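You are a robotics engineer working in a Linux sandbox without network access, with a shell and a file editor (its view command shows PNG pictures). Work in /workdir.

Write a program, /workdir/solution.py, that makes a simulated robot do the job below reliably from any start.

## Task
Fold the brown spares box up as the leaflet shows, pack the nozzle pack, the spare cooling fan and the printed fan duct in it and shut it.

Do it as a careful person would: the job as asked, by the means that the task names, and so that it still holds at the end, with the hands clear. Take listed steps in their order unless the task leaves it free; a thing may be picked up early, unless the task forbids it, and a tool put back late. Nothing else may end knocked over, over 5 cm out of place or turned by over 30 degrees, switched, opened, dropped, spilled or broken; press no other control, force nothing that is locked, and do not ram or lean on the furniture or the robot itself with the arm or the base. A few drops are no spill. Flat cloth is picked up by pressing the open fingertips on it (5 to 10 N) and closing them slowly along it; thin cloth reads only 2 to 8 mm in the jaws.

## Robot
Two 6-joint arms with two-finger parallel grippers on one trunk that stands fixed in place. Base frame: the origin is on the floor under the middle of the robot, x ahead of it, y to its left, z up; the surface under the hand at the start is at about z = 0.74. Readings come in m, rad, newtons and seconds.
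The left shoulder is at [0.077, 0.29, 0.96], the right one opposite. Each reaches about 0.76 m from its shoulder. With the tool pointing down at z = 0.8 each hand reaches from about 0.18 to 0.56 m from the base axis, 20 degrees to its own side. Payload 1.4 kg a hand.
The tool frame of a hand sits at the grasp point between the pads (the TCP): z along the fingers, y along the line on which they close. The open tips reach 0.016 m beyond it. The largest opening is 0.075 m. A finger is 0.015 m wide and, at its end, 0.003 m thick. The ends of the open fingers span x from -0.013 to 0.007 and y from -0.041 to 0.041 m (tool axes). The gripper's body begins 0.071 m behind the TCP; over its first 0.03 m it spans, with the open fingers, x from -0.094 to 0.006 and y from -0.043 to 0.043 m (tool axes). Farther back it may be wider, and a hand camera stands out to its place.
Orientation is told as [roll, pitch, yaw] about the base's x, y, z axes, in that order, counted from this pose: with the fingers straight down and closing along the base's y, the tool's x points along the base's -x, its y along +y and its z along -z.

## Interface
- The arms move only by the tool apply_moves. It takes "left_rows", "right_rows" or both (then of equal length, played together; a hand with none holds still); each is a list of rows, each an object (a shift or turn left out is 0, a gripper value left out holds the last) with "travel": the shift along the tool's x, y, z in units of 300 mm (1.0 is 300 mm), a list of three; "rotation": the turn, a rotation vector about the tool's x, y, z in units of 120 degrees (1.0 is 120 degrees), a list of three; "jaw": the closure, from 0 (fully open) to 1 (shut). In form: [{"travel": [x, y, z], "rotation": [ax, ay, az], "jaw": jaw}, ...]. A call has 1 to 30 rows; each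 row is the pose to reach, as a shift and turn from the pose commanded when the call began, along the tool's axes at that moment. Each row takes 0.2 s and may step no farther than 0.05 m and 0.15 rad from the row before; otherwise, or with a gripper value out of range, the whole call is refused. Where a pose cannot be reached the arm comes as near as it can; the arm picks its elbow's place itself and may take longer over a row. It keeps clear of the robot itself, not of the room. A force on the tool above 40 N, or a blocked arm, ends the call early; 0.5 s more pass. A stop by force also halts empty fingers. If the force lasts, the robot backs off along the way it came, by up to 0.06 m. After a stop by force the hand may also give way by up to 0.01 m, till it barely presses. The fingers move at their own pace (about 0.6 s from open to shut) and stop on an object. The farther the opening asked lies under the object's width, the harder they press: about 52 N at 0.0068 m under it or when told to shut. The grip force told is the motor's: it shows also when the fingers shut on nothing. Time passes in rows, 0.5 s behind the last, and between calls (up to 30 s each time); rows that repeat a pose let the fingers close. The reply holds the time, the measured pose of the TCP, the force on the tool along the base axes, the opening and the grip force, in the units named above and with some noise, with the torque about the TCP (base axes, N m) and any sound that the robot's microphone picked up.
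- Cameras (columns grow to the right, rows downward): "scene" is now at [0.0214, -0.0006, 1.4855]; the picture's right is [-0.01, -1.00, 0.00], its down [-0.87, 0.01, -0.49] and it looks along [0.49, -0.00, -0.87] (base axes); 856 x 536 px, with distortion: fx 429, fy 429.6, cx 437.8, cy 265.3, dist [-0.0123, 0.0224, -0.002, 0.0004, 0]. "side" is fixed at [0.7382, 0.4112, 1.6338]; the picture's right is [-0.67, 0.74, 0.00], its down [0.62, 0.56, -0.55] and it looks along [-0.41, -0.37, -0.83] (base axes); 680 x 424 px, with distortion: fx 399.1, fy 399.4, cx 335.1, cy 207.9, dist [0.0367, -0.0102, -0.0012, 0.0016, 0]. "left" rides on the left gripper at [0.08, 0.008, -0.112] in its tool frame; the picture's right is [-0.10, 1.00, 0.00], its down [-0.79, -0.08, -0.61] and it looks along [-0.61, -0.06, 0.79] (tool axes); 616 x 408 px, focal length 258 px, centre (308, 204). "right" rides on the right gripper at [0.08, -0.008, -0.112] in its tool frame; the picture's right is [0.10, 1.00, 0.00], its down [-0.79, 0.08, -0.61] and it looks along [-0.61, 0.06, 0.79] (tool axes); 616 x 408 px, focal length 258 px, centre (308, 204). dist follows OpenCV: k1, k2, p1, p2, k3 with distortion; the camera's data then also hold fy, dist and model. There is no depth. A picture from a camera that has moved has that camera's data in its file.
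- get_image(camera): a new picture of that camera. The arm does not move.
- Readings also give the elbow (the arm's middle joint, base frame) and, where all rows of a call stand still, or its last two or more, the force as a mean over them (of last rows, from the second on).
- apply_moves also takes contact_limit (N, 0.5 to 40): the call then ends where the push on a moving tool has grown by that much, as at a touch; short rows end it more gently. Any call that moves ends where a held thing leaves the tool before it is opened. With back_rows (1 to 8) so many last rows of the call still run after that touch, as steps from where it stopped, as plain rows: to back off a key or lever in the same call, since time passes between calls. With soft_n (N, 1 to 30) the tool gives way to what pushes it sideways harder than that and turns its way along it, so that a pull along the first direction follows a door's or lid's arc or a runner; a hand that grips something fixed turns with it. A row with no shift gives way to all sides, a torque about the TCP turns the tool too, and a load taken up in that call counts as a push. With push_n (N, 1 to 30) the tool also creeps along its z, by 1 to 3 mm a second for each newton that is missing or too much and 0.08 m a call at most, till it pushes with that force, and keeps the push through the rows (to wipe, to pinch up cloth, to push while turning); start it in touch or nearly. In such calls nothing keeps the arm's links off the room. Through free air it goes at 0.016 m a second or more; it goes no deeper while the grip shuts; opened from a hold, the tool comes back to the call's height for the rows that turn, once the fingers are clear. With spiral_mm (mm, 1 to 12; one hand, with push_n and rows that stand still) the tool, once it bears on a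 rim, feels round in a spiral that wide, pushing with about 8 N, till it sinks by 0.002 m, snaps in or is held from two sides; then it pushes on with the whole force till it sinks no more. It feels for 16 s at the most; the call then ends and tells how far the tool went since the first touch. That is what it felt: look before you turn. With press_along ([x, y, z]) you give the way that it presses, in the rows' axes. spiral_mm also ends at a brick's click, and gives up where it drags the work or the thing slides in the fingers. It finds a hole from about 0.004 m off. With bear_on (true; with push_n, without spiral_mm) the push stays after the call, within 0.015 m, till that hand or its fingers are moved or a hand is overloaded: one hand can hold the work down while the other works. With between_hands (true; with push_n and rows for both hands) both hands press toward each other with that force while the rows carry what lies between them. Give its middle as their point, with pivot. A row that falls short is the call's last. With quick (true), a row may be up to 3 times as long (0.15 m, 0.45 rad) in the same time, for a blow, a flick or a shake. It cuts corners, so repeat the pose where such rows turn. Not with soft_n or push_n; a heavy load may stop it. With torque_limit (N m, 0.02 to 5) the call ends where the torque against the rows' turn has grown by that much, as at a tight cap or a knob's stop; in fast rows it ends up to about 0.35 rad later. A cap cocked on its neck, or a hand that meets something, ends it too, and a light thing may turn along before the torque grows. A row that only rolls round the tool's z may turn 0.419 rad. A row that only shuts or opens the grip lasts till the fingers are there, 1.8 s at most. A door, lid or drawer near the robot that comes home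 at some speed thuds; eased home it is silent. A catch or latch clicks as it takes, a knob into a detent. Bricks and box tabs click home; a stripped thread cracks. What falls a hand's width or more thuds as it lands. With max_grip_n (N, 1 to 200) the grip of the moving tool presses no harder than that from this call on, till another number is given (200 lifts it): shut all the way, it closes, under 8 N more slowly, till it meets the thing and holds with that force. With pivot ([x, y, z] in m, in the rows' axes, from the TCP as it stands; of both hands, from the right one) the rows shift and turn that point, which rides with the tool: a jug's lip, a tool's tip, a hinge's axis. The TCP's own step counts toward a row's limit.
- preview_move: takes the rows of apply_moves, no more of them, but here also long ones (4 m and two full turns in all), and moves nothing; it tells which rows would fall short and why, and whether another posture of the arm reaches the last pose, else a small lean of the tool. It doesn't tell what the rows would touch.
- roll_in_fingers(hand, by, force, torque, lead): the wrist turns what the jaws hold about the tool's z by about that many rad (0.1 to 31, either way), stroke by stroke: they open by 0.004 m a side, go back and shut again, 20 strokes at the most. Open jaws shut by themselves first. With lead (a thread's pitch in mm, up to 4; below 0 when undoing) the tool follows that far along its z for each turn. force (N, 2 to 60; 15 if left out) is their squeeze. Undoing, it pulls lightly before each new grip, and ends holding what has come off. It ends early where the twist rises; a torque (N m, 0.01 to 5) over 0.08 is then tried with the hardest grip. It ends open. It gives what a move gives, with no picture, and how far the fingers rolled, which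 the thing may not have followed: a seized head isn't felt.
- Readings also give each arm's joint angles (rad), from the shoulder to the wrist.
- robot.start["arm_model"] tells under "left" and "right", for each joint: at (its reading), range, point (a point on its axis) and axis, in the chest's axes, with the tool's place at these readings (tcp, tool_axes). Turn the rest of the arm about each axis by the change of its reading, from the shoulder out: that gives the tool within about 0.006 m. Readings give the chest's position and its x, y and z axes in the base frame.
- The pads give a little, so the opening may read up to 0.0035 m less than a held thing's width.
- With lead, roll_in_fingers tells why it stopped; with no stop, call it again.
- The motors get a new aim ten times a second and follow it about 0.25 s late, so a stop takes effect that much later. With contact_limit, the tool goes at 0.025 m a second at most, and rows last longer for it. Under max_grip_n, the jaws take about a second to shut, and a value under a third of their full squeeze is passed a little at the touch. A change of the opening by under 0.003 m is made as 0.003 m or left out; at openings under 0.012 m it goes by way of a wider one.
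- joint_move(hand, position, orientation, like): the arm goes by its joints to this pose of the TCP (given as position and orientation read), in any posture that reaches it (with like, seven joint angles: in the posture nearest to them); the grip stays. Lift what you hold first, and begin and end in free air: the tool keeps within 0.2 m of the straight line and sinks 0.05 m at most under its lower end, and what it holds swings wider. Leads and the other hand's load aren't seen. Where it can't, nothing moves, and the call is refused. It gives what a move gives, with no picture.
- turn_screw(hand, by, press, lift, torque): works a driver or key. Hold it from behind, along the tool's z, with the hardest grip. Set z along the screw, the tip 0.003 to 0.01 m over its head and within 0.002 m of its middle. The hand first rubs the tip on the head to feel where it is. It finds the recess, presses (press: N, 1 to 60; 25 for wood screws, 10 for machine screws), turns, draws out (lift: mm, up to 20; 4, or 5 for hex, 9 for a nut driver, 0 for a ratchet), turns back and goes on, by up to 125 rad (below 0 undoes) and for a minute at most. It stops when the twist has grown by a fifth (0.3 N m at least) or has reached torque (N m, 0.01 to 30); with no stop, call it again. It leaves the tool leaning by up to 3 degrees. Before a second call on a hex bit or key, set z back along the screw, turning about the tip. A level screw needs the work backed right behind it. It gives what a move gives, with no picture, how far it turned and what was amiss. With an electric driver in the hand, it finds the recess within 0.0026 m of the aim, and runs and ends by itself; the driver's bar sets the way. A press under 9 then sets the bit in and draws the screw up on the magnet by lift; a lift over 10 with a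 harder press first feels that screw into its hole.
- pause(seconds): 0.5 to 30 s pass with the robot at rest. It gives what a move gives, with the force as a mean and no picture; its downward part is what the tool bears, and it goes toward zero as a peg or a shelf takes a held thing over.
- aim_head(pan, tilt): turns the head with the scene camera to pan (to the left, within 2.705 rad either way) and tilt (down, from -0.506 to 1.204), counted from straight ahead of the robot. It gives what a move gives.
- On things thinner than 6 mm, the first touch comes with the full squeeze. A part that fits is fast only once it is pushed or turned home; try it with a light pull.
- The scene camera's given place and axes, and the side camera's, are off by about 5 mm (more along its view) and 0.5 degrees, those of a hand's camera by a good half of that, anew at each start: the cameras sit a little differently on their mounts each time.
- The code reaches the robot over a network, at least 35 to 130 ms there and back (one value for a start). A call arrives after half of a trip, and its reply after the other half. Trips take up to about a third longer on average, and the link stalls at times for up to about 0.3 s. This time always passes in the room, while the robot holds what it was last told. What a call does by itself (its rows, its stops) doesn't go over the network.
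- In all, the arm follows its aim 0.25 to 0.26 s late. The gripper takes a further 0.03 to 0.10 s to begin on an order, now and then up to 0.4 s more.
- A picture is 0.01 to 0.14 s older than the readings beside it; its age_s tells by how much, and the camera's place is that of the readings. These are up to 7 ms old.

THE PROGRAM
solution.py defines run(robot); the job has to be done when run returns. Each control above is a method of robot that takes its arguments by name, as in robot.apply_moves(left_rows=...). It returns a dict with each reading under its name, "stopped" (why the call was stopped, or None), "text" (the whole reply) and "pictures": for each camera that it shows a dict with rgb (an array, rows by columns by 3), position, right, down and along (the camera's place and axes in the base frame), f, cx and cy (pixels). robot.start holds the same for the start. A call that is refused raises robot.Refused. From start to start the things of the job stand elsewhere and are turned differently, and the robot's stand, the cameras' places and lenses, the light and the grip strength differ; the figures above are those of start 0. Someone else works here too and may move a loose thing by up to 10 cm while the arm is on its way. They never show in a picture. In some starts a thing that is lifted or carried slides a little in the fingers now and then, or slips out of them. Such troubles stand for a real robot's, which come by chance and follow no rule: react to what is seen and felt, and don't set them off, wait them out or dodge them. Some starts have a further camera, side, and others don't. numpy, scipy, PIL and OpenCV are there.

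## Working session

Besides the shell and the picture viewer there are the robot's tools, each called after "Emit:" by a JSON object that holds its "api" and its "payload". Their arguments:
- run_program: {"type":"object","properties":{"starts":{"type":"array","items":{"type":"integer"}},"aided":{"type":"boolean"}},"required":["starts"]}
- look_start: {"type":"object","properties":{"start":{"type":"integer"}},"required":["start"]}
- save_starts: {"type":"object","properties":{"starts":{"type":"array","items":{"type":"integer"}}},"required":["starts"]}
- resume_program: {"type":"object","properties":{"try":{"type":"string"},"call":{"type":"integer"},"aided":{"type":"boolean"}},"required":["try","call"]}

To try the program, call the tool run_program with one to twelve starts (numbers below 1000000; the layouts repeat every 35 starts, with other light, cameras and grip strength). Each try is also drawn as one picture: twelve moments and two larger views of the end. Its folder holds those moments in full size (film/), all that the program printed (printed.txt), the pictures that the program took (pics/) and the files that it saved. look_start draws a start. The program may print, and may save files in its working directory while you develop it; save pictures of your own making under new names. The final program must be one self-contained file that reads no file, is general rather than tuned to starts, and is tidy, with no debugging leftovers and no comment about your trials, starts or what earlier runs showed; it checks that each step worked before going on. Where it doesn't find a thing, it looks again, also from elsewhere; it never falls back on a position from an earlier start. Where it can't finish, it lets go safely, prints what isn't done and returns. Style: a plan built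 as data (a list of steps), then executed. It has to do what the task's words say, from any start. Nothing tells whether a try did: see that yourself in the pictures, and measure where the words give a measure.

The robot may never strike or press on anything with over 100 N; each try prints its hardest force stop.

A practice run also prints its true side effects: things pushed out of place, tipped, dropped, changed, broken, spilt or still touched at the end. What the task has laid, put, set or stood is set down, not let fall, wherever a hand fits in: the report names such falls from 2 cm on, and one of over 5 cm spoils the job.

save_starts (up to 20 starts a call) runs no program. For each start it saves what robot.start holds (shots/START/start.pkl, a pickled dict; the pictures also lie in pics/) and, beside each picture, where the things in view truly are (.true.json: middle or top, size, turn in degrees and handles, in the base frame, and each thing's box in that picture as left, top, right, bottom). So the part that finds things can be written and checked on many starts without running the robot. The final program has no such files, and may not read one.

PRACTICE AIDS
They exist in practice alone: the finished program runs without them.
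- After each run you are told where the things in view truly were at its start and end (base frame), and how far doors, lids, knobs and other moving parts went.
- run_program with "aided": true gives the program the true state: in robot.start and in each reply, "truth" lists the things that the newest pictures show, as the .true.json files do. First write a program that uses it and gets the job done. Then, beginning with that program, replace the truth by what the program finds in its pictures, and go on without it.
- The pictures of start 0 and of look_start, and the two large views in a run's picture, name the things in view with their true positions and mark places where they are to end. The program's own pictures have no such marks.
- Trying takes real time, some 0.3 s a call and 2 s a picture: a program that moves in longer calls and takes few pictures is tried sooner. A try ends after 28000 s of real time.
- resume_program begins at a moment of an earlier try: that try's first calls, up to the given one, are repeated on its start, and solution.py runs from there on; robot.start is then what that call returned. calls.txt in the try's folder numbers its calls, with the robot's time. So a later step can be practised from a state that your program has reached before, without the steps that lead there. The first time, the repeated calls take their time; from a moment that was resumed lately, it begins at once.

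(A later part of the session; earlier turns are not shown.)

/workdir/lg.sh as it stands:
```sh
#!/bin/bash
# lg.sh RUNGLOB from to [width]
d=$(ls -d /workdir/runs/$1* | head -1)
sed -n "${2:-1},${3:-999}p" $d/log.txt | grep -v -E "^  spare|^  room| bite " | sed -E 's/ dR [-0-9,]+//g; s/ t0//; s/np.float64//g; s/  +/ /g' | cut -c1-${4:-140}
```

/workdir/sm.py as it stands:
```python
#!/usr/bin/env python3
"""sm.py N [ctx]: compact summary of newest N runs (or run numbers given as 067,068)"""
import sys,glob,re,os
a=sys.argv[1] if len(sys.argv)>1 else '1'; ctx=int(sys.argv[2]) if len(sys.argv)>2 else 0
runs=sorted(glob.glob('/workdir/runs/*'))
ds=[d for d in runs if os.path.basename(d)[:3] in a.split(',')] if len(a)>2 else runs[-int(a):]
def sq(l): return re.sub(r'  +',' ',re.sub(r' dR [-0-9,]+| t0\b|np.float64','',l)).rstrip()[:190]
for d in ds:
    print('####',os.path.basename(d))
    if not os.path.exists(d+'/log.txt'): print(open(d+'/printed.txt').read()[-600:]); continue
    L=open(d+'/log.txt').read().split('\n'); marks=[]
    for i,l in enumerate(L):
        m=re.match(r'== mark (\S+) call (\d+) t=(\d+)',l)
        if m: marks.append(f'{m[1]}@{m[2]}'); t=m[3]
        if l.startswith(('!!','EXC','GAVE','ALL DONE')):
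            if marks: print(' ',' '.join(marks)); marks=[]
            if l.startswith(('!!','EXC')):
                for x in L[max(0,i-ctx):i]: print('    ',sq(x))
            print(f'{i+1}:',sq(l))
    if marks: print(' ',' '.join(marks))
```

Emit:
{"api": "run_program", "payload": {"starts": [72,76,79,84,85,86,88,89,95,104], "aided": true}}

```text
start 72: the program ran to its end; ended at 1522 s after 480 calls; force stops 0; side effects: none; picture: runs/087_start72/film.png
truly, at the start (base frame, m): brown spares box middle [0.508, 0.158, 0.741], turned 13.0 degrees; nozzle pack middle [0.513, -0.148, 0.758], turned 64.0 degrees; brown spares box inside top [0.507, 0.16, 0.743], turned 13.0 degrees; spare cooling fan middle [0.665, -0.223, 0.759], turned 64.0 degrees; printed fan duct middle [0.589, -0.186, 0.759], turned 64.0 degrees; brown spares box left side middle [0.399, 0.134, 0.741], turned to -0.0 degrees (shut 90.0, open 0.0); brown spares box left back ear middle [0.379, 0.225, 0.741], turned to 0.0 degrees (shut 90.0, open 0.0); brown spares box left front ear middle [0.42, 0.041, 0.741], turned to -0.0 degrees (shut 90.0, open 0.0); brown spares box left lid wing middle [0.369, 0.317, 0.741], turned to 0.0 degrees (shut 90.0, open 0.0); brown spares box back wall middle [0.487, 0.25, 0.741], turned to -0.0 degrees (shut 90.0, open 0.0); brown spares box front wall middle [0.528, 0.067, 0.741], turned to -0.0 degrees (shut 90.0, open 0.0); brown spares box lid middle [0.468, 0.336, 0.741], turned to 0.0 degrees (shut 90.0, open 0.0); brown spares box wall top middle [0.534, 0.039, 0.741], turned to -0.0 degrees (shut 90.0, open 0.0); brown spares box inner wall middle [0.54, 0.013, 0.741], turned to -0.0 degrees (shut 90.0, open 0.0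); brown spares box lid flap middle [0.45, 0.418, 0.741], turned to 0.0 degrees (shut 90.0, open 0.0); brown spares box right side middle [0.616, 0.182, 0.741], turned to -0.0 degrees (shut 90.0, open 0.0)
truly, at the end (base frame, m): brown spares box middle [0.445, 0.145, 0.741], turned 0.0 degrees; nozzle pack middle [0.446, 0.113, 0.752], turned -180.0 degrees; brown spares box inside top [0.445, 0.147, 0.743], turned 0.0 degrees; spare cooling fan middle [0.477, 0.175, 0.753], turned 179.0 degrees; printed fan duct middle [0.417, 0.184, 0.753], turned 179.0 degrees; brown spares box left back ear middle [0.386, 0.211, 0.766], turned to 89.4 degrees (shut 90.0, open 0.0); brown spares box back wall middle [0.445, 0.215, 0.766], turned to 87.7 degrees (shut 90.0, open 0.0); brown spares box left lid wing middle [0.365, 0.15, 0.769], turned to 98.2 degrees (shut 90.0, open 0.0); brown spares box right back ear middle [0.504, 0.21, 0.766], turned to 89.4 degrees (shut 90.0, open 0.0); brown spares box left side middle [0.358, 0.145, 0.766], turned to 89.8 degrees (shut 90.0, open 0.0); brown spares box lid middle [0.445, 0.152, 0.787], turned to 95.3 degrees (shut 90.0, open 0.0)
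truly, parts that move: brown spares box left side turns from 90 (shut) to 0 (open) degrees: -0 at the start, -0 to 148.3 on the way, 89.8 at the end; brown spares box left back ear turns from 90 (shut) to 0 (open) degrees: 0 at the start, -27.8 to 154.3 on the way, 89.4 at the end; brown spares box left front ear turns from 90 (shut) to 0 (open) degrees: -0 at the start, -27.8 to 154.4 on the way, 89.6 at the end; brown spares box left lid wing turns from 90 (shut) to 0 (open) degrees: 0 at the start, 0 to 165.5 on the way, 98.2 at the end; brown spares box back wall turns from 90 (shut) to 0 (open) degrees: -0 at the start, -1.5 to 90.6 on the way, 87.7 at the end; brown spares box front wall turns from 90 (shut) to 0 (open) degrees: -0 at the start, -0.2 to 90.7 on the way, 89.4 at the end; brown spares box lid turns from 90 (shut) to 0 (open) degrees: 0 at the start, -0.7 to 95.3 on the way, 95.3 at the end; brown spares box wall top turns from 90 (shut) to 0 (open) degrees: -0 at the start, -0.3 to 93.9 on the way, 91.8 at the end

start 76: the program ran to its end; ended at 1510 s after 486 calls; force stops 0; side effects: none; picture: runs/087_start76/film.png
truly, at the start (base frame, m): brown spares box middle [0.509, 0.134, 0.741], turned 7.0 degrees; nozzle pack middle [0.643, -0.327, 0.758], turned 151.0 degrees; brown spares box inside top [0.509, 0.135, 0.743], turned 7.0 degrees; spare cooling fan middle [0.726, -0.178, 0.759], turned 151.0 degrees; printed fan duct middle [0.684, -0.253, 0.759], turned 151.0 degrees; brown spares box left front ear middle [0.411, 0.026, 0.741], turned to -0.0 degrees (shut 90.0, open 0.0); brown spares box left side middle [0.399, 0.12, 0.741], turned to -0.0 degrees (shut 90.0, open 0.0); brown spares box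 left back ear middle [0.388, 0.213, 0.741], turned to 0.0 degrees (shut 90.0, open 0.0); brown spares box front wall middle [0.521, 0.041, 0.741], turned to -0.0 degrees (shut 90.0, open 0.0); brown spares box wall top middle [0.524, 0.013, 0.741], turned to -0.0 degrees (shut 90.0, open 0.0); brown spares box inner wall middle [0.528, -0.014, 0.741], turned to 0.0 degrees (shut 90.0, open 0.0); brown spares box left lid wing middle [0.387, 0.305, 0.741], turned to 0.0 degrees (shut 90.0, open 0.0); brown spares box back wall middle [0.498, 0.227, 0.741], turned to -0.0 degrees (shut 90.0, open 0.0); brown spares box lid middle [0.487, 0.315, 0.741], turned to -0.0 degrees (shut 90.0, open 0.0); brown spares box right front ear middle [0.631, 0.053, 0.741], turned to -0.0 degrees (shut 90.0, open 0.0); brown spares box right side middle [0.62, 0.147, 0.741], turned to -0.0 degrees (shut 90.0, open 0.0)
truly, at the end (base frame, m): brown spares box middle [0.447, 0.139, 0.741], turned -1.0 degrees; nozzle pack middle [0.429, 0.125, 0.752], turned 180.0 degrees; brown spares box inside top [0.447, 0.141, 0.743], turned -1.0 degrees; spare cooling fan middle [0.481, 0.18, 0.753], turned -91.0 degrees; printed fan duct middle [0.417, 0.179, 0.753], turned -92.0 degrees; brown spares box left back ear middle [0.389, 0.206, 0.766], turned to 89.5 degrees (shut 90.0, open 0.0); brown spares box back wall middle [0.448, 0.21, 0.766], turned to 87.5 degrees (shut 90.0, open 0.0); brown spares box left lid wing middle [0.368, 0.145, 0.772], turned to 98.8 degrees (shut 90.0, open 0.0); brown spares box left side middle [0.36, 0.141, 0.766], turned to 89.8 degrees (shut 90.0, open 0.0); brown spares box right back ear middle [0.507, 0.204, 0.766], turned to 89.4 degrees (shut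 90.0, open 0.0); brown spares box lid middle [0.447, 0.147, 0.79], turned to 93.1 degrees (shut 90.0, open 0.0)
truly, parts that move: brown spares box left front ear turns from 90 (shut) to 0 (open) degrees: -0 at the start, -19.6 to 154.6 on the way, 89.6 at the end; brown spares box left side turns from 90 (shut) to 0 (open) degrees: -0 at the start, -0 to 144.9 on the way, 89.8 at the end; brown spares box left back ear turns from 90 (shut) to 0 (open) degrees: 0 at the start, -20 to 154.4 on the way, 89.5 at the end; brown spares box front wall turns from 90 (shut) to 0 (open) degrees: -0 at the start, -0.1 to 90.7 on the way, 89.4 at the end; brown spares box wall top turns from 90 (shut) to 0 (open) degrees: -0 at the start, -0 to 93.8 on the way, 91.7 at the end; brown spares box inner wall turns from 90 (shut) to 0 (open) degrees: 0 at the start, 0 to 154.6 on the way, 87.5 at the end; brown spares box left lid wing turns from 90 (shut) to 0 (open) degrees: 0 at the start, 0 to 165.9 on the way, 98.8 at the end; brown spares box back wall turns from 90 (shut) to 0 (open) degrees: -0 at the start, -1 to 90.6 on the way, 87.5 at the end

start 79: the program ran to its end; ended at 1457 s after 482 calls; force stops 0; side effects: none; picture: runs/087_start79/film.png
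truly, at the start (base frame, m): brown spares box middle [0.515, 0.249, 0.741], turned 9.0 degrees; nozzle pack middle [0.429, -0.127, 0.758], turned 121.0 degrees; brown spares box inside top [0.514, 0.251, 0.743], turned 9.0 degrees; spare cooling fan middle [0.575, -0.039, 0.759], turned 121.0 degrees; printed fan duct middle [0.502, -0.083, 0.759], turned 121.0 degrees; brown spares box left side middle [0.405, 0.232, 0.741], turned to -0.0 degrees (shut 90.0, open 0.0); brown spares box left front ear middle [0.42, 0.138, 0.741], turned to -0.0 degrees (shut 90.0, open 0.0); brown spares box left back ear middle [0.391, 0.324, 0.741], turned to 0.0 degrees (shut 90.0, open 0.0); brown spares box front wall middle [0.529, 0.156, 0.741], turned to -0.0 degrees (shut 90.0, open 0.0); brown spares box wall top middle [0.534, 0.129, 0.741], turned to -0.0 degrees (shut 90.0, open 0.0); brown spares box left lid wing middle [0.387, 0.416, 0.741], turned to 0.0 degrees (shut 90.0, open 0.0); brown spares box inner wall middle [0.538, 0.102, 0.741], turned to 0.0 degrees (shut 90.0, open 0.0); brown spares box back wall middle [0.5, 0.342, 0.741], turned to -0.0 degrees (shut 90.0, open 0.0); brown spares box lid middle [0.486, 0.429, 0.741], turned to -0.0 degrees (shut 90.0, open 0.0); spares order board middle [0.506, -0.08, 0.744], turned 121.0 degrees; brown spares box right side middle [0.625, 0.266, 0.741], turned to -0.0 degrees (shut 90.0, open 0.0)
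truly, at the end (base frame, m): brown spares box middle [0.39, 0.148, 0.741], turned 5.0 degrees; nozzle pack middle [0.394, 0.12, 0.752], turned -175.0 degrees; brown spares box inside top [0.389, 0.149, 0.743], turned 5.0 degrees; spare cooling fan middle [0.416, 0.191, 0.753], turned -176.0 degrees; printed fan duct middle [0.355, 0.176, 0.753], turned -175.0 degrees; brown spares box left back ear middle [0.325, 0.209, 0.766], turned to 89.5 degrees (shut 90.0, open 0.0); brown spares box back wall middle [0.384, 0.218, 0.766], turned to 87.5 degrees (shut 90.0, open 0.0); brown spares box right back ear middle [0.443, 0.218, 0.766], turned to 89.4 degrees (shut 90.0, open 0.0); brown spares box lid middle [0.389, 0.155, 0.79], turned to 93.3 degrees (shut 90.0, open 0.0); brown spares box left lid wing middle [0.31, 0.146, 0.771], turned to 98.1 degrees (shut 90.0, open 0.0); brown spares box left side middle [0.303, 0.141, 0.766], turned to 89.7 degrees (shut 90.0, open 0.0); brown spares box right lid wing middle [0.468, 0.158, 0.771], turned to 100.4 degrees (shut 90.0, open 0.0); brown spares box right side middle [0.476, 0.155, 0.766], turned to 89.7 degrees (shut 90.0, open 0.0)
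truly, parts that move: brown spares box left side turns from 90 (shut) to 0 (open) degrees: -0 at the start, -0 to 146.4 on the way, 89.7 at the end; brown spares box left front ear turns from 90 (shut) to 0 (open) degrees: -0 at the start, -23.3 to 154.4 on the way, 89.6 at the end; brown spares box left back ear turns from 90 (shut) to 0 (open) degrees: 0 at the start, -23.6 to 154.5 on the way, 89.5 at the end; brown spares box front wall turns from 90 (shut) to 0 (open) degrees: -0 at the start, -0.1 to 90.7 on the way, 89.4 at the end; brown spares box wall top turns from 90 (shut) to 0 (open) degrees: -0 at the start, -0 to 93.9 on the way, 90 at the end; brown spares box left lid wing turns from 90 (shut) to 0 (open) degrees: 0 at the start, 0 to 165.3 on the way, 98.1 at the end; brown spares box inner wall turns from 90 (shut) to 0 (open) degrees: 0 at the start, 0 to 154.8 on the way, 89.2 at the end; brown spares box back wall turns from 90 (shut) to 0 (open) degrees: -0 at the start, -1.3 to 90.6 on the way, 87.5 at the end

start 84: the program ran to its end; ended at 1720 s after 553 calls; force stops 0; side effects: none; picture: runs/087_start84/film.png
truly, at the start (base frame, m): brown spares box middle [0.494, 0.179, 0.741], turned -2.0 degrees; nozzle pack middle [0.726, -0.103, 0.758], turned -86.0 degrees; brown spares box inside top [0.494, 0.181, 0.743], turned -2.0 degrees; spare cooling fan middle [0.556, -0.114, 0.759], turned -86.0 degrees; printed fan duct middle [0.641, -0.109, 0.759], turned -86.0 degrees; brown spares box left side middle [0.383, 0.184, 0.741], turned to -0.0 degrees (shut 90.0, open 0.0); brown spares box left front ear middle [0.379, 0.089, 0.741], turned to -0.0 degrees (shut 90.0, open 0.0); brown spares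 box left back ear middle [0.387, 0.277, 0.741], turned to 0.0 degrees (shut 90.0, open 0.0); brown spares box front wall middle [0.49, 0.086, 0.741], turned to -0.0 degrees (shut 90.0, open 0.0); brown spares box back wall middle [0.498, 0.273, 0.741], turned to -0.0 degrees (shut 90.0, open 0.0); brown spares box wall top middle [0.489, 0.058, 0.741], turned to -0.0 degrees (shut 90.0, open 0.0); brown spares box left lid wing middle [0.401, 0.368, 0.741], turned to 0.0 degrees (shut 90.0, open 0.0); brown spares box inner wall middle [0.488, 0.03, 0.741], turned to 0.0 degrees (shut 90.0, open 0.0); brown spares box lid middle [0.501, 0.361, 0.741], turned to -0.0 degrees (shut 90.0, open 0.0); brown spares box right side middle [0.605, 0.175, 0.741], turned to -0.0 degrees (shut 90.0, open 0.0); brown spares box right front ear middle [0.601, 0.08, 0.741], turned to -0.0 degrees (shut 90.0, open 0.0)
truly, at the end (base frame, m): brown spares box middle [0.446, 0.145, 0.741], turned 2.0 degrees; nozzle pack middle [0.726, -0.103, 0.758], turned -86.0 degrees; brown spares box inside top [0.446, 0.146, 0.743], turned 2.0 degrees; spare cooling fan middle [0.48, 0.171, 0.753], turned -89.0 degrees; printed fan duct middle [0.417, 0.164, 0.753], turned 3.0 degrees; brown spares box lid flap middle [0.442, 0.288, 0.909], turned to 63.6 degrees (shut 90.0, open 0.0); brown spares box left lid wing middle [0.364, 0.257, 0.846], turned to 98.8 degrees (shut 90.0, open 0.0); brown spares box lid middle [0.442, 0.274, 0.836], turned to 17.9 degrees (shut 90.0, open 0.0); brown spares box right lid wing middle [0.521, 0.261, 0.846], turned to 101.4 degrees (shut 90.0, open 0.0); brown spares box left back ear middle [0.385, 0.208, 0.766], turned to 91.9 degrees (shut 90.0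, open 0.0); brown spares box back wall middle [0.444, 0.23, 0.76], turned to 47.2 degrees (shut 90.0, open 0.0); brown spares box right back ear middle [0.504, 0.211, 0.767], turned to 91.4 degrees (shut 90.0, open 0.0); brown spares box left side middle [0.359, 0.142, 0.766], turned to 88.9 degrees (shut 90.0, open 0.0)
truly, parts that move: brown spares box left side turns from 90 (shut) to 0 (open) degrees: -0 at the start, -0 to 142.8 on the way, 88.9 at the end; brown spares box left front ear turns from 90 (shut) to 0 (open) degrees: -0 at the start, -14.2 to 154.5 on the way, 89.6 at the end; brown spares box left back ear turns from 90 (shut) to 0 (open) degrees: 0 at the start, -14.3 to 155 on the way, 91.9 at the end; brown spares box front wall turns from 90 (shut) to 0 (open) degrees: -0 at the start, -0.1 to 90.6 on the way, 89.5 at the end; brown spares box back wall turns from 90 (shut) to 0 (open) degrees: -0 at the start, -0.7 to 90.6 on the way, 47.2 at the end; brown spares box wall top turns from 90 (shut) to 0 (open) degrees: -0 at the start, -0 to 81.2 on the way, 79.9 at the end; brown spares box left lid wing turns from 90 (shut) to 0 (open) degrees: 0 at the start, 0 to 165.5 on the way, 98.8 at the end; brown spares box inner wall turns from 90 (shut) to 0 (open) degrees: 0 at the start, 0 to 154.5 on the way, 99.1 at the end
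fold an ear in: the box is not as it was thought to be
fold an ear in: the fingers have missed the card
roll the front wall over till its tabs click: a move fell short
fold a wing in: the left arm does not reach the wingR
pack the nozzle pack: the right arm does not reach the nozzle pack
pack the nozzle pack: the right arm does not reach the nozzle pack

start 85: the program ran to its end; ended at 1586 s after 513 calls; force stops 2, the hardest at 41 N; side effects: none; picture: runs/087_start85/film.png
truly, at the start (base frame, m): brown spares box middle [0.494, 0.175, 0.741], turned -11.0 degrees; nozzle pack middle [0.537, -0.115, 0.758], turned 73.0 degrees; brown spares box inside top [0.494, 0.176, 0.743], turned -11.0 degrees; spare cooling fan middle [0.699, -0.166, 0.759], turned 73.0 degrees; printed fan duct middle [0.618, -0.141, 0.759], turned 73.0 degrees; brown spares box left side middle [0.385, 0.195, 0.741], turned to -0.0 degrees (shut 90.0, open 0.0); brown spares box left front ear middle [0.367, 0.102, 0.741], turned to -0.0 degrees (shut 90.0, open 0.0); brown spares box left back ear middle [0.402, 0.287, 0.741], turned to 0.0 degrees (shut 90.0, open 0.0); brown spares box front wall middle [0.476, 0.082, 0.741], turned to -0.0 degrees (shut 90.0, open 0.0); brown spares box wall top middle [0.471, 0.055, 0.741], turned to -0.0 degrees (shut 90.0, open 0.0); brown spares box inner wall middle [0.466, 0.028, 0.741], turned to 0.0 degrees (shut 90.0, open 0.0); brown spares box back wall middle [0.512, 0.267, 0.741], turned to -0.0 degrees (shut 90.0, open 0.0); brown spares box left lid wing middle [0.43, 0.375, 0.741], turned to 0.0 degrees (shut 90.0, open 0.0); brown spares box lid middle [0.528, 0.354, 0.741], turned to -0.0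 degrees (shut 90.0, open 0.0); brown spares box right side middle [0.603, 0.154, 0.741], turned to -0.0 degrees (shut 90.0, open 0.0); brown spares box right front ear middle [0.585, 0.061, 0.741], turned to -0.0 degrees (shut 90.0, open 0.0)
truly, at the end (base frame, m): brown spares box middle [0.446, 0.138, 0.741], turned 1.0 degrees; nozzle pack middle [0.446, 0.108, 0.752], turned 180.0 degrees; brown spares box inside top [0.446, 0.14, 0.743], turned 1.0 degrees; spare cooling fan middle [0.481, 0.18, 0.753], turned 176.0 degrees; printed fan duct middle [0.419, 0.175, 0.753], turned 175.0 degrees; brown spares box left back ear middle [0.387, 0.203, 0.766], turned to 89.8 degrees (shut 90.0, open 0.0); brown spares box back wall middle [0.446, 0.208, 0.766], turned to 87.7 degrees (shut 90.0, open 0.0); brown spares box left lid wing middle [0.367, 0.142, 0.769], turned to 99.9 degrees (shut 90.0, open 0.0); brown spares box left side middle [0.36, 0.137, 0.766], turned to 89.8 degrees (shut 90.0, open 0.0); brown spares box right back ear middle [0.505, 0.204, 0.766], turned to 89.5 degrees (shut 90.0, open 0.0); brown spares box lid middle [0.446, 0.145, 0.787], turned to 95.3 degrees (shut 90.0, open 0.0)
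truly, parts that move: brown spares box left side turns from 90 (shut) to 0 (open) degrees: -0 at the start, -0 to 146.7 on the way, 89.8 at the end; brown spares box left front ear turns from 90 (shut) to 0 (open) degrees: -0 at the start, -27.9 to 149.1 on the way, 89.6 at the end; brown spares box left back ear turns from 90 (shut) to 0 (open) degrees: 0 at the start, -27.9 to 154 on the way, 89.8 at the end; brown spares box front wall turns from 90 (shut) to 0 (open) degrees: -0 at the start, -0.1 to 90.8 on the way, 89.4 at the end; brown spares box wall top turns from 90 (shut) to 0 (open) degrees: -0 at the start, -0 to 94.3 on the way, 92.2 at the end; brown spares box inner wall turns from 90 (shut) to 0 (open) degrees: 0 at the start, 0 to 154.7 on the way, 87 at the end; brown spares box back wall turns from 90 (shut) to 0 (open) degrees: -0 at the start, -0.6 to 90.6 on the way, 87.7 at the end; brown spares box left lid wing turns from 90 (shut) to 0 (open) degrees: 0 at the start, 0 to 168.5 on the way, 99.9 at the end

start 86: the program ran to its end; ended at 1489 s after 505 calls; force stops 1, the hardest at 40 N; side effects: none; picture: runs/087_start86/film.png
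truly, at the start (base frame, m): brown spares box middle [0.437, 0.344, 0.741], turned 22.0 degrees; nozzle pack middle [0.508, -0.01, 0.758], turned -35.0 degrees; brown spares box inside top [0.436, 0.345, 0.743], turned 22.0 degrees; spare cooling fan middle [0.41, -0.149, 0.759], turned -35.0 degrees; printed fan duct middle [0.459, -0.079, 0.759], turned -35.0 degrees; brown spares box left front ear middle [0.37, 0.214, 0.741], turned to -0.0 degrees (shut 90.0, open 0.0); brown spares box left side middle [0.334, 0.302, 0.741], turned to 0.0 degrees (shut 90.0, open 0.0); spares order board middle [0.456, -0.083, 0.744], turned -35.0 degrees; brown spares box front wall middle [0.472, 0.257, 0.741], turned to -0.0 degrees (shut 90.0, open 0.0); brown spares box wall top middle [0.483, 0.231, 0.741], turned to -0.0 degrees (shut 90.0, open 0.0); brown spares box left back ear middle [0.299, 0.388, 0.741], turned to 0.0 degrees (shut 90.0, open 0.0); brown spares box inner wall middle [0.493, 0.206, 0.741], turned to -0.0 degrees (shut 90.0, open 0.0); brown spares box back wall middle [0.401, 0.43, 0.741], turned to -0.0 degrees (shut 90.0, open 0.0); brown spares box left lid wing middle [0.274, 0.477, 0.741], turned to 0.0 degrees (shut 90.0, open 0.0); brown spares box right front ear middle [0.575, 0.298, 0.741], turned to -0.0 degrees (shut 90.0, open 0.0); brown spares box right side middle [0.54, 0.386, 0.741], turned to -0.0 degrees (shut 90.0, open 0.0)
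truly, at the end (base frame, m): brown spares box middle [0.401, 0.179, 0.741], turned -1.0 degrees; nozzle pack middle [0.402, 0.148, 0.752], turned 0.0 degrees; brown spares box inside top [0.401, 0.181, 0.743], turned -1.0 degrees; spare cooling fan middle [0.435, 0.209, 0.753], turned -1.0 degrees; printed fan duct middle [0.373, 0.221, 0.753], turned 90.0 degrees; brown spares box left back ear middle [0.343, 0.246, 0.766], turned to 89.4 degrees (shut 90.0, open 0.0); brown spares box back wall middle [0.402, 0.249, 0.766], turned to 87.6 degrees (shut 90.0, open 0.0); brown spares box right back ear middle [0.461, 0.244, 0.766], turned to 89.4 degrees (shut 90.0, open 0.0); brown spares box left lid wing middle [0.323, 0.185, 0.769], turned to 99.8 degrees (shut 90.0, open 0.0); brown spares box lid middle [0.401, 0.186, 0.787], turned to 95.3 degrees (shut 90.0, open 0.0); brown spares box left side middle [0.315, 0.181, 0.766], turned to 89.8 degrees (shut 90.0, open 0.0); brown spares box right lid wing middle [0.48, 0.183, 0.769], turned to 99.9 degrees (shut 90.0, open 0.0); brown spares box right side middle [0.488, 0.178, 0.766], turned to 89.8 degrees (shut 90.0, open 0.0); brown spares box wall top middle [0.4, 0.113, 0.79], turned to 91.7 degrees (shut 90.0, open 0.0); brown spares box left front ear middle [0.343, 0.114, 0.766], turned to 89.6 degrees (shut 90.0, open 0.0); brown spares box lid flap middle [0.4, 0.122, 0.764], turned to 84.4 degrees (shut 90.0, open 0.0)
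truly, parts that move: brown spares box left front ear turns from 90 (shut) to 0 (open) degrees: -0 at the start, -14.7 to 154.8 on the way, 89.6 at the end; brown spares box left side turns from 90 (shut) to 0 (open) degrees: 0 at the start, 0 to 142.2 on the way, 89.8 at the end; brown spares box front wall turns from 90 (shut) to 0 (open) degrees: -0 at the start, -0.1 to 91.8 on the way, 89.4 at the end; brown spares box wall top turns from 90 (shut) to 0 (open) degrees: -0 at the start, -0 to 93.8 on the way, 91.7 at the end; brown spares box left back ear turns from 90 (shut) to 0 (open) degrees: 0 at the start, -14.7 to 153.7 on the way, 89.4 at the end; brown spares box inner wall turns from 90 (shut) to 0 (open) degrees: -0 at the start, -0 to 154.9 on the way, 87.5 at the end; brown spares box back wall turns from 90 (shut) to 0 (open) degrees: -0 at the start, -1.1 to 90.6 on the way, 87.6 at the end; brown spares box left lid wing turns from 90 (shut) to 0 (open) degrees: 0 at the start, 0 to 167.8 on the way, 99.8 at the end
raise one side: stopped in row 5 (left hand): the force on the tool passed its limit at 40 N (the readings are from after the stop); the commanded pose is now the measured one

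start 88: the program ran to its end; ended at 1368 s after 465 calls; force stops 0; side effects: none; picture: runs/087_start88/film.png
truly, at the start (base frame, m): brown spares box middle [0.442, 0.288, 0.741], turned 171.0 degrees; nozzle pack middle [0.515, -0.105, 0.758], turned -94.0 degrees; brown spares box inside top [0.442, 0.287, 0.743], turned 171.0 degrees; spare cooling fan middle [0.346, -0.092, 0.759], turned -94.0 degrees; printed fan duct middle [0.43, -0.099, 0.759], turned -94.0 degrees; brown spares box right back ear middle [0.318, 0.214, 0.741], turned to 0.0 degrees (shut 90.0, open 0.0); brown spares box right side middle [0.332, 0.306, 0.741], turned to -0.0 degrees (shut 90.0, open 0.0); brown spares box right lid wing middle [0.314, 0.121, 0.741], turned to 0.0 degrees (shut 90.0, open 0.0); brown spares box back wall middle [0.427, 0.196, 0.741], turned to -0.0 degrees (shut 90.0, open 0.0); brown spares box lid middle [0.413, 0.108, 0.741], turned to 0.0 degrees (shut 90.0, open 0.0); brown spares box right front ear middle [0.347, 0.399, 0.741], turned to -0.0 degrees (shut 90.0, open 0.0); brown spares box lid flap middle [0.4, 0.025, 0.741], turned to 0.0 degrees (shut 90.0, open 0.0); brown spares box front wall middle [0.456, 0.381, 0.741], turned to -0.0 degrees (shut 90.0, open 0.0); brown spares box left back ear middle [0.537, 0.179, 0.741], turned to 0.0 degrees (shut 90.0, open 0.0); brown spares box left lid wing middle [0.512, 0.09, 0.741], turned to 0.0 degrees (shut 90.0, open 0.0); brown spares box left side middle [0.552, 0.271, 0.741], turned to -0.0 degrees (shut 90.0, open 0.0)
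truly, at the end (base frame, m): brown spares box middle [0.406, 0.144, 0.741], turned 0.0 degrees; nozzle pack middle [0.393, 0.113, 0.752], turned 0.0 degrees; brown spares box inside top [0.406, 0.145, 0.743], turned 0.0 degrees; spare cooling fan middle [0.436, 0.162, 0.753], turned -90.0 degrees; printed fan duct middle [0.374, 0.18, 0.753], turned -90.0 degrees; brown spares box left back ear middle [0.346, 0.209, 0.766], turned to 89.5 degrees (shut 90.0, open 0.0); brown spares box back wall middle [0.405, 0.214, 0.766], turned to 87.7 degrees (shut 90.0, open 0.0); brown spares box right back ear middle [0.464, 0.21, 0.766], turned to 89.5 degrees (shut 90.0, open 0.0); brown spares box left lid wing middle [0.327, 0.148, 0.769], turned to 99.7 degrees (shut 90.0, open 0.0); brown spares box lid middle [0.406, 0.151, 0.787], turned to 95.3 degrees (shut 90.0, open 0.0); brown spares box left side middle [0.319, 0.143, 0.766], turned to 89.7 degrees (shut 90.0, open 0.0); brown spares box right lid wing middle [0.485, 0.149, 0.769], turned to 99.6 degrees (shut 90.0, open 0.0); brown spares box right side middle [0.492, 0.144, 0.766], turned to 89.7 degrees (shut 90.0, open 0.0)
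truly, parts that move: brown spares box right back ear turns from 90 (shut) to 0 (open) degrees: 0 at the start, -32.9 to 152.8 on the way, 89.5 at the end; brown spares box right side turns from 90 (shut) to 0 (open) degrees: -0 at the start, -0 to 147.8 on the way, 89.7 at the end; brown spares box right lid wing turns from 90 (shut) to 0 (open) degrees: 0 at the start, 0 to 167.5 on the way, 99.6 at the end; brown spares box back wall turns from 90 (shut) to 0 (open) degrees: -0 at the start, -2.1 to 90.6 on the way, 87.7 at the end; brown spares box lid turns from 90 (shut) to 0 (open) degrees: 0 at the start, 0 to 95.3 on the way, 95.3 at the end; brown spares box right front ear turns from 90 (shut) to 0 (open) degrees: -0 at the start, -33 to 153.8 on the way, 89.6 at the end; brown spares box lid flap turns from 90 (shut) to 0 (open) degrees: 0 at the start, 0 to 111.9 on the way, 84.4 at the end; brown spares box front wall turns from 90 (shut) to 0 (open) degrees: -0 at the start, -0.1 to 90.6 on the way, 89.4 at the end
pack the cooling fan: the fingers have missed the cooling fan

start 89: the program ran to its end; ended at 179 s after 107 calls; force stops 0; side effects: none; picture: runs/087_start89/film.png
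truly, at the start (base frame, m): brown spares box middle [0.53, 0.062, 0.741], turned 38.0 degrees; nozzle pack middle [0.605, -0.226, 0.758], turned -73.0 degrees; brown spares box inside top [0.529, 0.064, 0.743], turned 38.0 degrees; spare cooling fan middle [0.442, -0.275, 0.759], turned -73.0 degrees; printed fan duct middle [0.523, -0.25, 0.759], turned -73.0 degrees; brown spares box left lid wing middle [0.337, 0.146, 0.741], turned to 0.0 degrees (shut 90.0, open 0.0); brown spares box left back ear middle [0.385, 0.067, 0.741], turned to 0.0 degrees (shut 90.0, open 0.0); brown spares box lid middle [0.417, 0.206, 0.741], turned to -0.0 degrees (shut 90.0, open 0.0); brown spares box back wall middle [0.472, 0.136, 0.741], turned to -0.0 degrees (shut 90.0, open 0.0); brown spares box left side middle [0.443, -0.006, 0.741], turned to 0.0 degrees (shut 90.0, open 0.0); brown spares box lid flap middle [0.366, 0.272, 0.741], turned to 0.0 degrees (shut 90.0, open 0.0); brown spares box right lid wing middle [0.495, 0.27, 0.741], turned to 0.0 degrees (shut 90.0, open 0.0); brown spares box left front ear middle [0.501, -0.081, 0.741], turned to -0.0 degrees (shut 90.0, open 0.0); brown spares box right back ear middle [0.56, 0.204, 0.741], turned to 0.0 degrees (shut 90.0, open 0.0); brown spares box front wall middle [0.588, -0.011, 0.741], turned to -0.0 degrees (shut 90.0, open 0.0); brown spares box right side middle [0.617, 0.131, 0.741], turned to -0.0 degrees (shut 90.0, open 0.0)
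truly, at the end (base frame, m): brown spares box middle [0.518, 0.057, 0.742], turned 37.0 degrees; nozzle pack middle [0.605, -0.226, 0.758], turned -73.0 degrees; brown spares box inside top [0.517, 0.058, 0.743], turned 37.0 degrees; spare cooling fan middle [0.442, -0.275, 0.759], turned -73.0 degrees; printed fan duct middle [0.523, -0.25, 0.759], turned -73.0 degrees; brown spares box lid flap middle [0.359, 0.271, 0.741], turned to 0.0 degrees (shut 90.0, open 0.0); brown spares box right lid wing middle [0.488, 0.266, 0.742], turned to 0.0 degrees (shut 90.0, open 0.0); brown spares box lid middle [0.409, 0.203, 0.741], turned to 0.0 degrees (shut 90.0, open 0.0); spares order board middle [0.518, -0.252, 0.744], turned -73.0 degrees; brown spares box left lid wing middle [0.327, 0.146, 0.742], turned to 0.0 degrees (shut 90.0, open 0.0); brown spares box right back ear middle [0.541, 0.19, 0.763], turned to 0.0 degrees (shut 90.0, open 0.0)
truly, parts that move: brown spares box left lid wing turns from 90 (shut) to 0 (open) degrees: 0 at the start, 0 to 0 on the way, 0 at the end; brown spares box left back ear turns from 90 (shut) to 0 (open) degrees: 0 at the start, 0 to 0 on the way, 0 at the end; brown spares box lid turns from 90 (shut) to 0 (open) degrees: -0 at the start, -0 to -0 on the way, 0 at the end; brown spares box back wall turns from 90 (shut) to 0 (open) degrees: -0 at the start, -0 to -0 on the way, -0 at the end; brown spares box left side turns from 90 (shut) to 0 (open) degrees: 0 at the start, 0 to 0 on the way, 0 at the end; brown spares box lid flap turns from 90 (shut) to 0 (open) degrees: 0 at the start, 0 to 0 on the way, 0 at the end; brown spares box right lid wing turns from 90 (shut) to 0 (open) degrees: 0 at the start, 0 to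 0 on the way, 0 at the end; brown spares box left front ear turns from 90 (shut) to 0 (open) degrees: -0 at the start, -0 to -0 on the way, 0 at the end
lay the box ready: the left arm cannot move the box
lay the box ready: the left arm cannot move the box
lay the box ready: the left arm cannot move the box
lay the box ready: the left arm cannot move the box
lay the box ready: the left arm cannot move the box
lay the box ready: the left arm cannot move the box

start 95: the program ran to its end; ended at 1421 s after 476 calls; force stops 0; side effects: none; picture: runs/087_start95/film.png
truly, at the start (base frame, m): brown spares box middle [0.459, 0.149, 0.741], turned 28.0 degrees; nozzle pack middle [0.705, -0.222, 0.758], turned -93.0 degrees; brown spares box inside top [0.459, 0.15, 0.743], turned 28.0 degrees; spare cooling fan middle [0.535, -0.211, 0.759], turned -93.0 degrees; printed fan duct middle [0.62, -0.217, 0.759], turned -93.0 degrees; brown spares box left side middle [0.361, 0.097, 0.741], turned to 0.0 degrees (shut 90.0, open 0.0); brown spares box left back ear middle [0.318, 0.18, 0.741], turned to 0.0 degrees (shut 90.0, open 0.0); brown spares box left front ear middle [0.405, 0.013, 0.741], turned to -0.0 degrees (shut 90.0, open 0.0); brown spares box left lid wing middle [0.285, 0.266, 0.741], turned to 0.0 degrees (shut 90.0, open 0.0); brown spares box back wall middle [0.416, 0.232, 0.741], turned to -0.0 degrees (shut 90.0, open 0.0); brown spares box front wall middle [0.503, 0.065, 0.741], turned to -0.0 degrees (shut 90.0, open 0.0); brown spares box lid middle [0.375, 0.31, 0.741], turned to -0.0 degrees (shut 90.0, open 0.0); brown spares box wall top middle [0.516, 0.041, 0.741], turned to -0.0 degrees (shut 90.0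, open 0.0); brown spares box inner wall middle [0.528, 0.016, 0.741], turned to -0.0 degrees (shut 90.0, open 0.0); brown spares box right side middle [0.558, 0.2, 0.741], turned to -0.0 degrees (shut 90.0, open 0.0); brown spares box right back ear middle [0.515, 0.283, 0.741], turned to 0.0 degrees (shut 90.0, open 0.0)
truly, at the end (base frame, m): brown spares box middle [0.399, 0.141, 0.741], turned 3.0 degrees; nozzle pack middle [0.4, 0.111, 0.752], turned 1.0 degrees; brown spares box inside top [0.399, 0.143, 0.743], turned 3.0 degrees; printed fan duct middle [0.367, 0.172, 0.753], turned 0.0 degrees; brown spares box left back ear middle [0.337, 0.204, 0.766], turned to 89.8 degrees (shut 90.0, open 0.0); brown spares box back wall middle [0.396, 0.211, 0.766], turned to 87.7 degrees (shut 90.0, open 0.0); brown spares box right back ear middle [0.455, 0.209, 0.766], turned to 90.0 degrees (shut 90.0, open 0.0); brown spares box lid middle [0.399, 0.148, 0.787], turned to 95.2 degrees (shut 90.0, open 0.0); brown spares box left lid wing middle [0.32, 0.142, 0.769], turned to 100.5 degrees (shut 90.0, open 0.0); brown spares box left side middle [0.312, 0.137, 0.766], turned to 89.8 degrees (shut 90.0, open 0.0); brown spares box right lid wing middle [0.477, 0.149, 0.769], turned to 99.8 degrees (shut 90.0, open 0.0); brown spares box right side middle [0.485, 0.145, 0.766], turned to 89.8 degrees (shut 90.0, open 0.0)
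truly, parts that move: brown spares box left side turns from 90 (shut) to 0 (open) degrees: 0 at the start, 0 to 139.7 on the way, 89.8 at the end; brown spares box left back ear turns from 90 (shut) to 0 (open) degrees: 0 at the start, -10.7 to 154.5 on the way, 89.8 at the end; brown spares box left front ear turns from 90 (shut) to 0 (open) degrees: -0 at the start, -10.7 to 155.6 on the way, 89.6 at the end; brown spares box left lid wing turns from 90 (shut) to 0 (open) degrees: 0 at the start, 0 to 169.1 on the way, 100.5 at the end; brown spares box back wall turns from 90 (shut) to 0 (open) degrees: -0 at the start, -1.9 to 90.6 on the way, 87.7 at the end; brown spares box front wall turns from 90 (shut) to 0 (open) degrees: -0 at the start, -0.3 to 90.9 on the way, 89.4 at the end; brown spares box lid turns from 90 (shut) to 0 (open) degrees: -0 at the start, -0.2 to 95.3 on the way, 95.2 at the end; brown spares box wall top turns from 90 (shut) to 0 (open) degrees: -0 at the start, -0.2 to 94.1 on the way, 91.9 at the end
shut the lid: the lid is not shut with its wings and flap inside
shut the lid: the lid is not shut with its wings and flap inside

start 104: the program ran to its end; ended at 1458 s after 499 calls; force stops 0; side effects: none; picture: runs/087_start104/film.png
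truly, at the start (base frame, m): brown spares box middle [0.385, 0.283, 0.741], turned -163.0 degrees; nozzle pack middle [0.536, -0.095, 0.758], turned -86.0 degrees; brown spares box inside top [0.386, 0.281, 0.743], turned -163.0 degrees; spare cooling fan middle [0.367, -0.106, 0.759], turned -86.0 degrees; printed fan duct middle [0.452, -0.101, 0.759], turned -86.0 degrees; brown spares box right side middle [0.279, 0.25, 0.741], turned to 0.0 degrees (shut 90.0, open 0.0); brown spares box right front ear middle [0.251, 0.341, 0.741], turned to -0.0 degrees (shut 90.0, open 0.0); brown spares box right back ear middle [0.307, 0.161, 0.741], turned to 0.0 degrees (shut 90.0, open 0.0); brown spares box front wall middle [0.358, 0.372, 0.741], turned to -0.0 degrees (shut 90.0, open 0.0); brown spares box back wall middle [0.413, 0.193, 0.741], turned to -0.0 degrees (shut 90.0, open 0.0); brown spares box wall top middle [0.35, 0.399, 0.741], turned to -0.0 degrees (shut 90.0, open 0.0); brown spares box inner wall middle [0.342, 0.425, 0.741], turned to -0.0 degrees (shut 90.0, open 0.0); brown spares box right lid wing middle [0.344, 0.076, 0.741], turned to 0.0 degrees (shut 90.0, open 0.0); brown spares box left side middle [0.492, 0.315, 0.741], turned to -0.0 degrees (shut 90.0, open 0.0); brown spares box lid middle [0.439, 0.108, 0.741], turned to -0.0 degrees (shut 90.0, open 0.0); brown spares box left front ear middle [0.464, 0.406, 0.741], turned to -0.0 degrees (shut 90.0, open 0.0)
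truly, at the end (base frame, m): brown spares box middle [0.407, 0.148, 0.741], turned 2.0 degrees; brown spares box inside top [0.407, 0.15, 0.743], turned 2.0 degrees; spare cooling fan middle [0.438, 0.183, 0.753], turned 4.0 degrees; printed fan duct middle [0.375, 0.178, 0.753], turned -87.0 degrees; brown spares box left back ear middle [0.346, 0.211, 0.766], turned to 89.4 degrees (shut 90.0, open 0.0); brown spares box back wall middle [0.405, 0.218, 0.766], turned to 87.7 degrees (shut 90.0, open 0.0); brown spares box right back ear middle [0.464, 0.216, 0.766], turned to 89.4 degrees (shut 90.0, open 0.0); brown spares box left lid wing middle [0.329, 0.15, 0.769], turned to 100.7 degrees (shut 90.0, open 0.0); brown spares box lid middle [0.407, 0.155, 0.787], turned to 95.3 degrees (shut 90.0, open 0.0); brown spares box left side middle [0.321, 0.144, 0.766], turned to 89.8 degrees (shut 90.0, open 0.0); brown spares box right lid wing middle [0.486, 0.156, 0.769], turned to 98.9 degrees (shut 90.0, open 0.0)
truly, parts that move: brown spares box right side turns from 90 (shut) to 0 (open) degrees: 0 at the start, 0 to 147.5 on the way, 89.8 at the end; brown spares box right front ear turns from 90 (shut) to 0 (open) degrees: -0 at the start, -27 to 154.3 on the way, 89.6 at the end; brown spares box right back ear turns from 90 (shut) to 0 (open) degrees: 0 at the start, -27.4 to 154.2 on the way, 89.4 at the end; brown spares box front wall turns from 90 (shut) to 0 (open) degrees: -0 at the start, -2 to 90.6 on the way, 89.4 at the end; brown spares box back wall turns from 90 (shut) to 0 (open) degrees: -0 at the start, -1.1 to 90.6 on the way, 87.7 at the end; brown spares box wall top turns from 90 (shut) to 0 (open) degrees: -0 at the start, -0.5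 to 92.9 on the way, 91.2 at the end; brown spares box inner wall turns from 90 (shut) to 0 (open) degrees: -0 at the start, -0 to 154.7 on the way, 88.1 at the end; brown spares box right lid wing turns from 90 (shut) to 0 (open) degrees: 0 at the start, 0 to 166.6 on the way, 98.9 at the end
```

```bash
cd /workdir; ./sm.py 087 | grep -A14 "start84\|start89\|start95" | grep -v "^--" | cut -c1-170 | awk '/####/{p=($2~/start(84|89|95)/)} p'; ./lg.sh 087_start89 22 50 150
```

```text
#### 087_start84
  0@6 1@19 2@24 3@56 4@63 5@64 6@75 7@99 8@150 9@166 10@173 11@189 12@207
185: !! SETBACK the box is not as it was thought to be look < bend_ear < fold_ear
207: !! SETBACK the fingers have missed the card grip_card < bend_ear < fold_ear
  13@275 14@292 15@308 16@324 17@331
294: !! SETBACK a move fell short play < follow < persist < press < press_ridge < lock_roll
  18@388 19@404 20@436
345: !! SETBACK the left arm does not reach the wingR plan_pinch < pinch < raise_panel
  21@481 22@496 23@516 24@517 25@529 26@541
433: !! SETBACK the right arm does not reach the nozzle pack take_spare < pack
442: !! SETBACK the right arm does not reach the nozzle pack take_spare < pack
444: EXC RuntimeError('too many setbacks') setback_log:2499 < carry_out:2383 < steps:2504 < <lambda>:2507
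#### 087_start89
  0@6 1@19 2@24 3@40
41: !! SETBACK the left arm cannot move the box slide_box < lay_box
51: !! SETBACK the left arm cannot move the box slide_box < lay_box < recover
61: !! SETBACK the left arm cannot move the box slide_box < lay_box < recover
71: !! SETBACK the left arm cannot move the box slide_box < lay_box < recover
81: !! SETBACK the left arm cannot move the box slide_box < lay_box < recover
91: !! SETBACK the left arm cannot move the box slide_box < lay_box < recover
93: EXC RuntimeError('too many setbacks') setback_log:2499 < carry_out:2383 < steps:2504 < <lambda>:2507
#### 087_start95
  0@6 1@19 2@24 3@48 4@55 5@56 6@68 7@92 8@92 9@108 10@108 11@124 12@141 13@157 14@174 15@182 16@206 17@213 18@269 19@285 20@309 21@333 22@348 23@368 24@369 25@381 26@393
350: !! SETBACK the lid is not shut with its wings and flap inside shut_lid
358: !! SETBACK the lid is not shut with its wings and flap inside shut_lid
  28@476
367: ALL DONE
== mark 2 call 24 t=38
-- 3 raise one side @24
 pinch sideR start 0 inset 3 b0.0 0 -1 -30 45 [50. 45. 50.]
 look 26 l 135/184 -3,-1,1 [32/33] 
 29 bent l:81,-10,7 e -3,-10,6 F 2,-3,24 g46/3 | box 4,3,-0 y-0 sideR=47
 31 off l:84,0,63 e 0,0,-3 F -5,7,-1 g60/0 | box 4,3,1 y-0 sideR=24
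 look 32 l 111/116 -0,-1,1 [29/30] 
 pinch sideR start 23 inset 18 b0.0 0 -1 -30 60 [155. 60. 8.]
 look 34 l 127/132 -1,-1,1 [32/33] 
 37 bent l:72,-4,1 e 3,-4,-0 F 3,0,24 g40/8 | box 4,5,-0 y-1 sideR=98
 39 off l:71,2,63 e 2,2,-3 F -1,0,-1 g32/0 | box -12,7,1 y-2 sideR=62
 look 40 l 130/142 15,-1,0 [64/66] 
== mark 3 call 40 t=97
-- 4 lay the box ready @40
 slide ('sideR', 0, 0, 1) 0 4 451,210,741
!! SETBACK the left arm cannot move the box slide_box < lay_box
 40 at l:86,2,62 e 2,4,-3 F -1,0,-1 g32/0 | r:-494,-297,238 e 0,-1,-0 F 1,-0,0 g75/0 | box 2,3,1 y0 
 box 0.89 514,53,740 37
 look 48 l 231/252 -4,1,-0 [19/20] 
 look 49 l 231/251 -0,-0,-0 [19/20] 
 slide ('sideR', 0, 0, 1) 0 4 451,210,741
```

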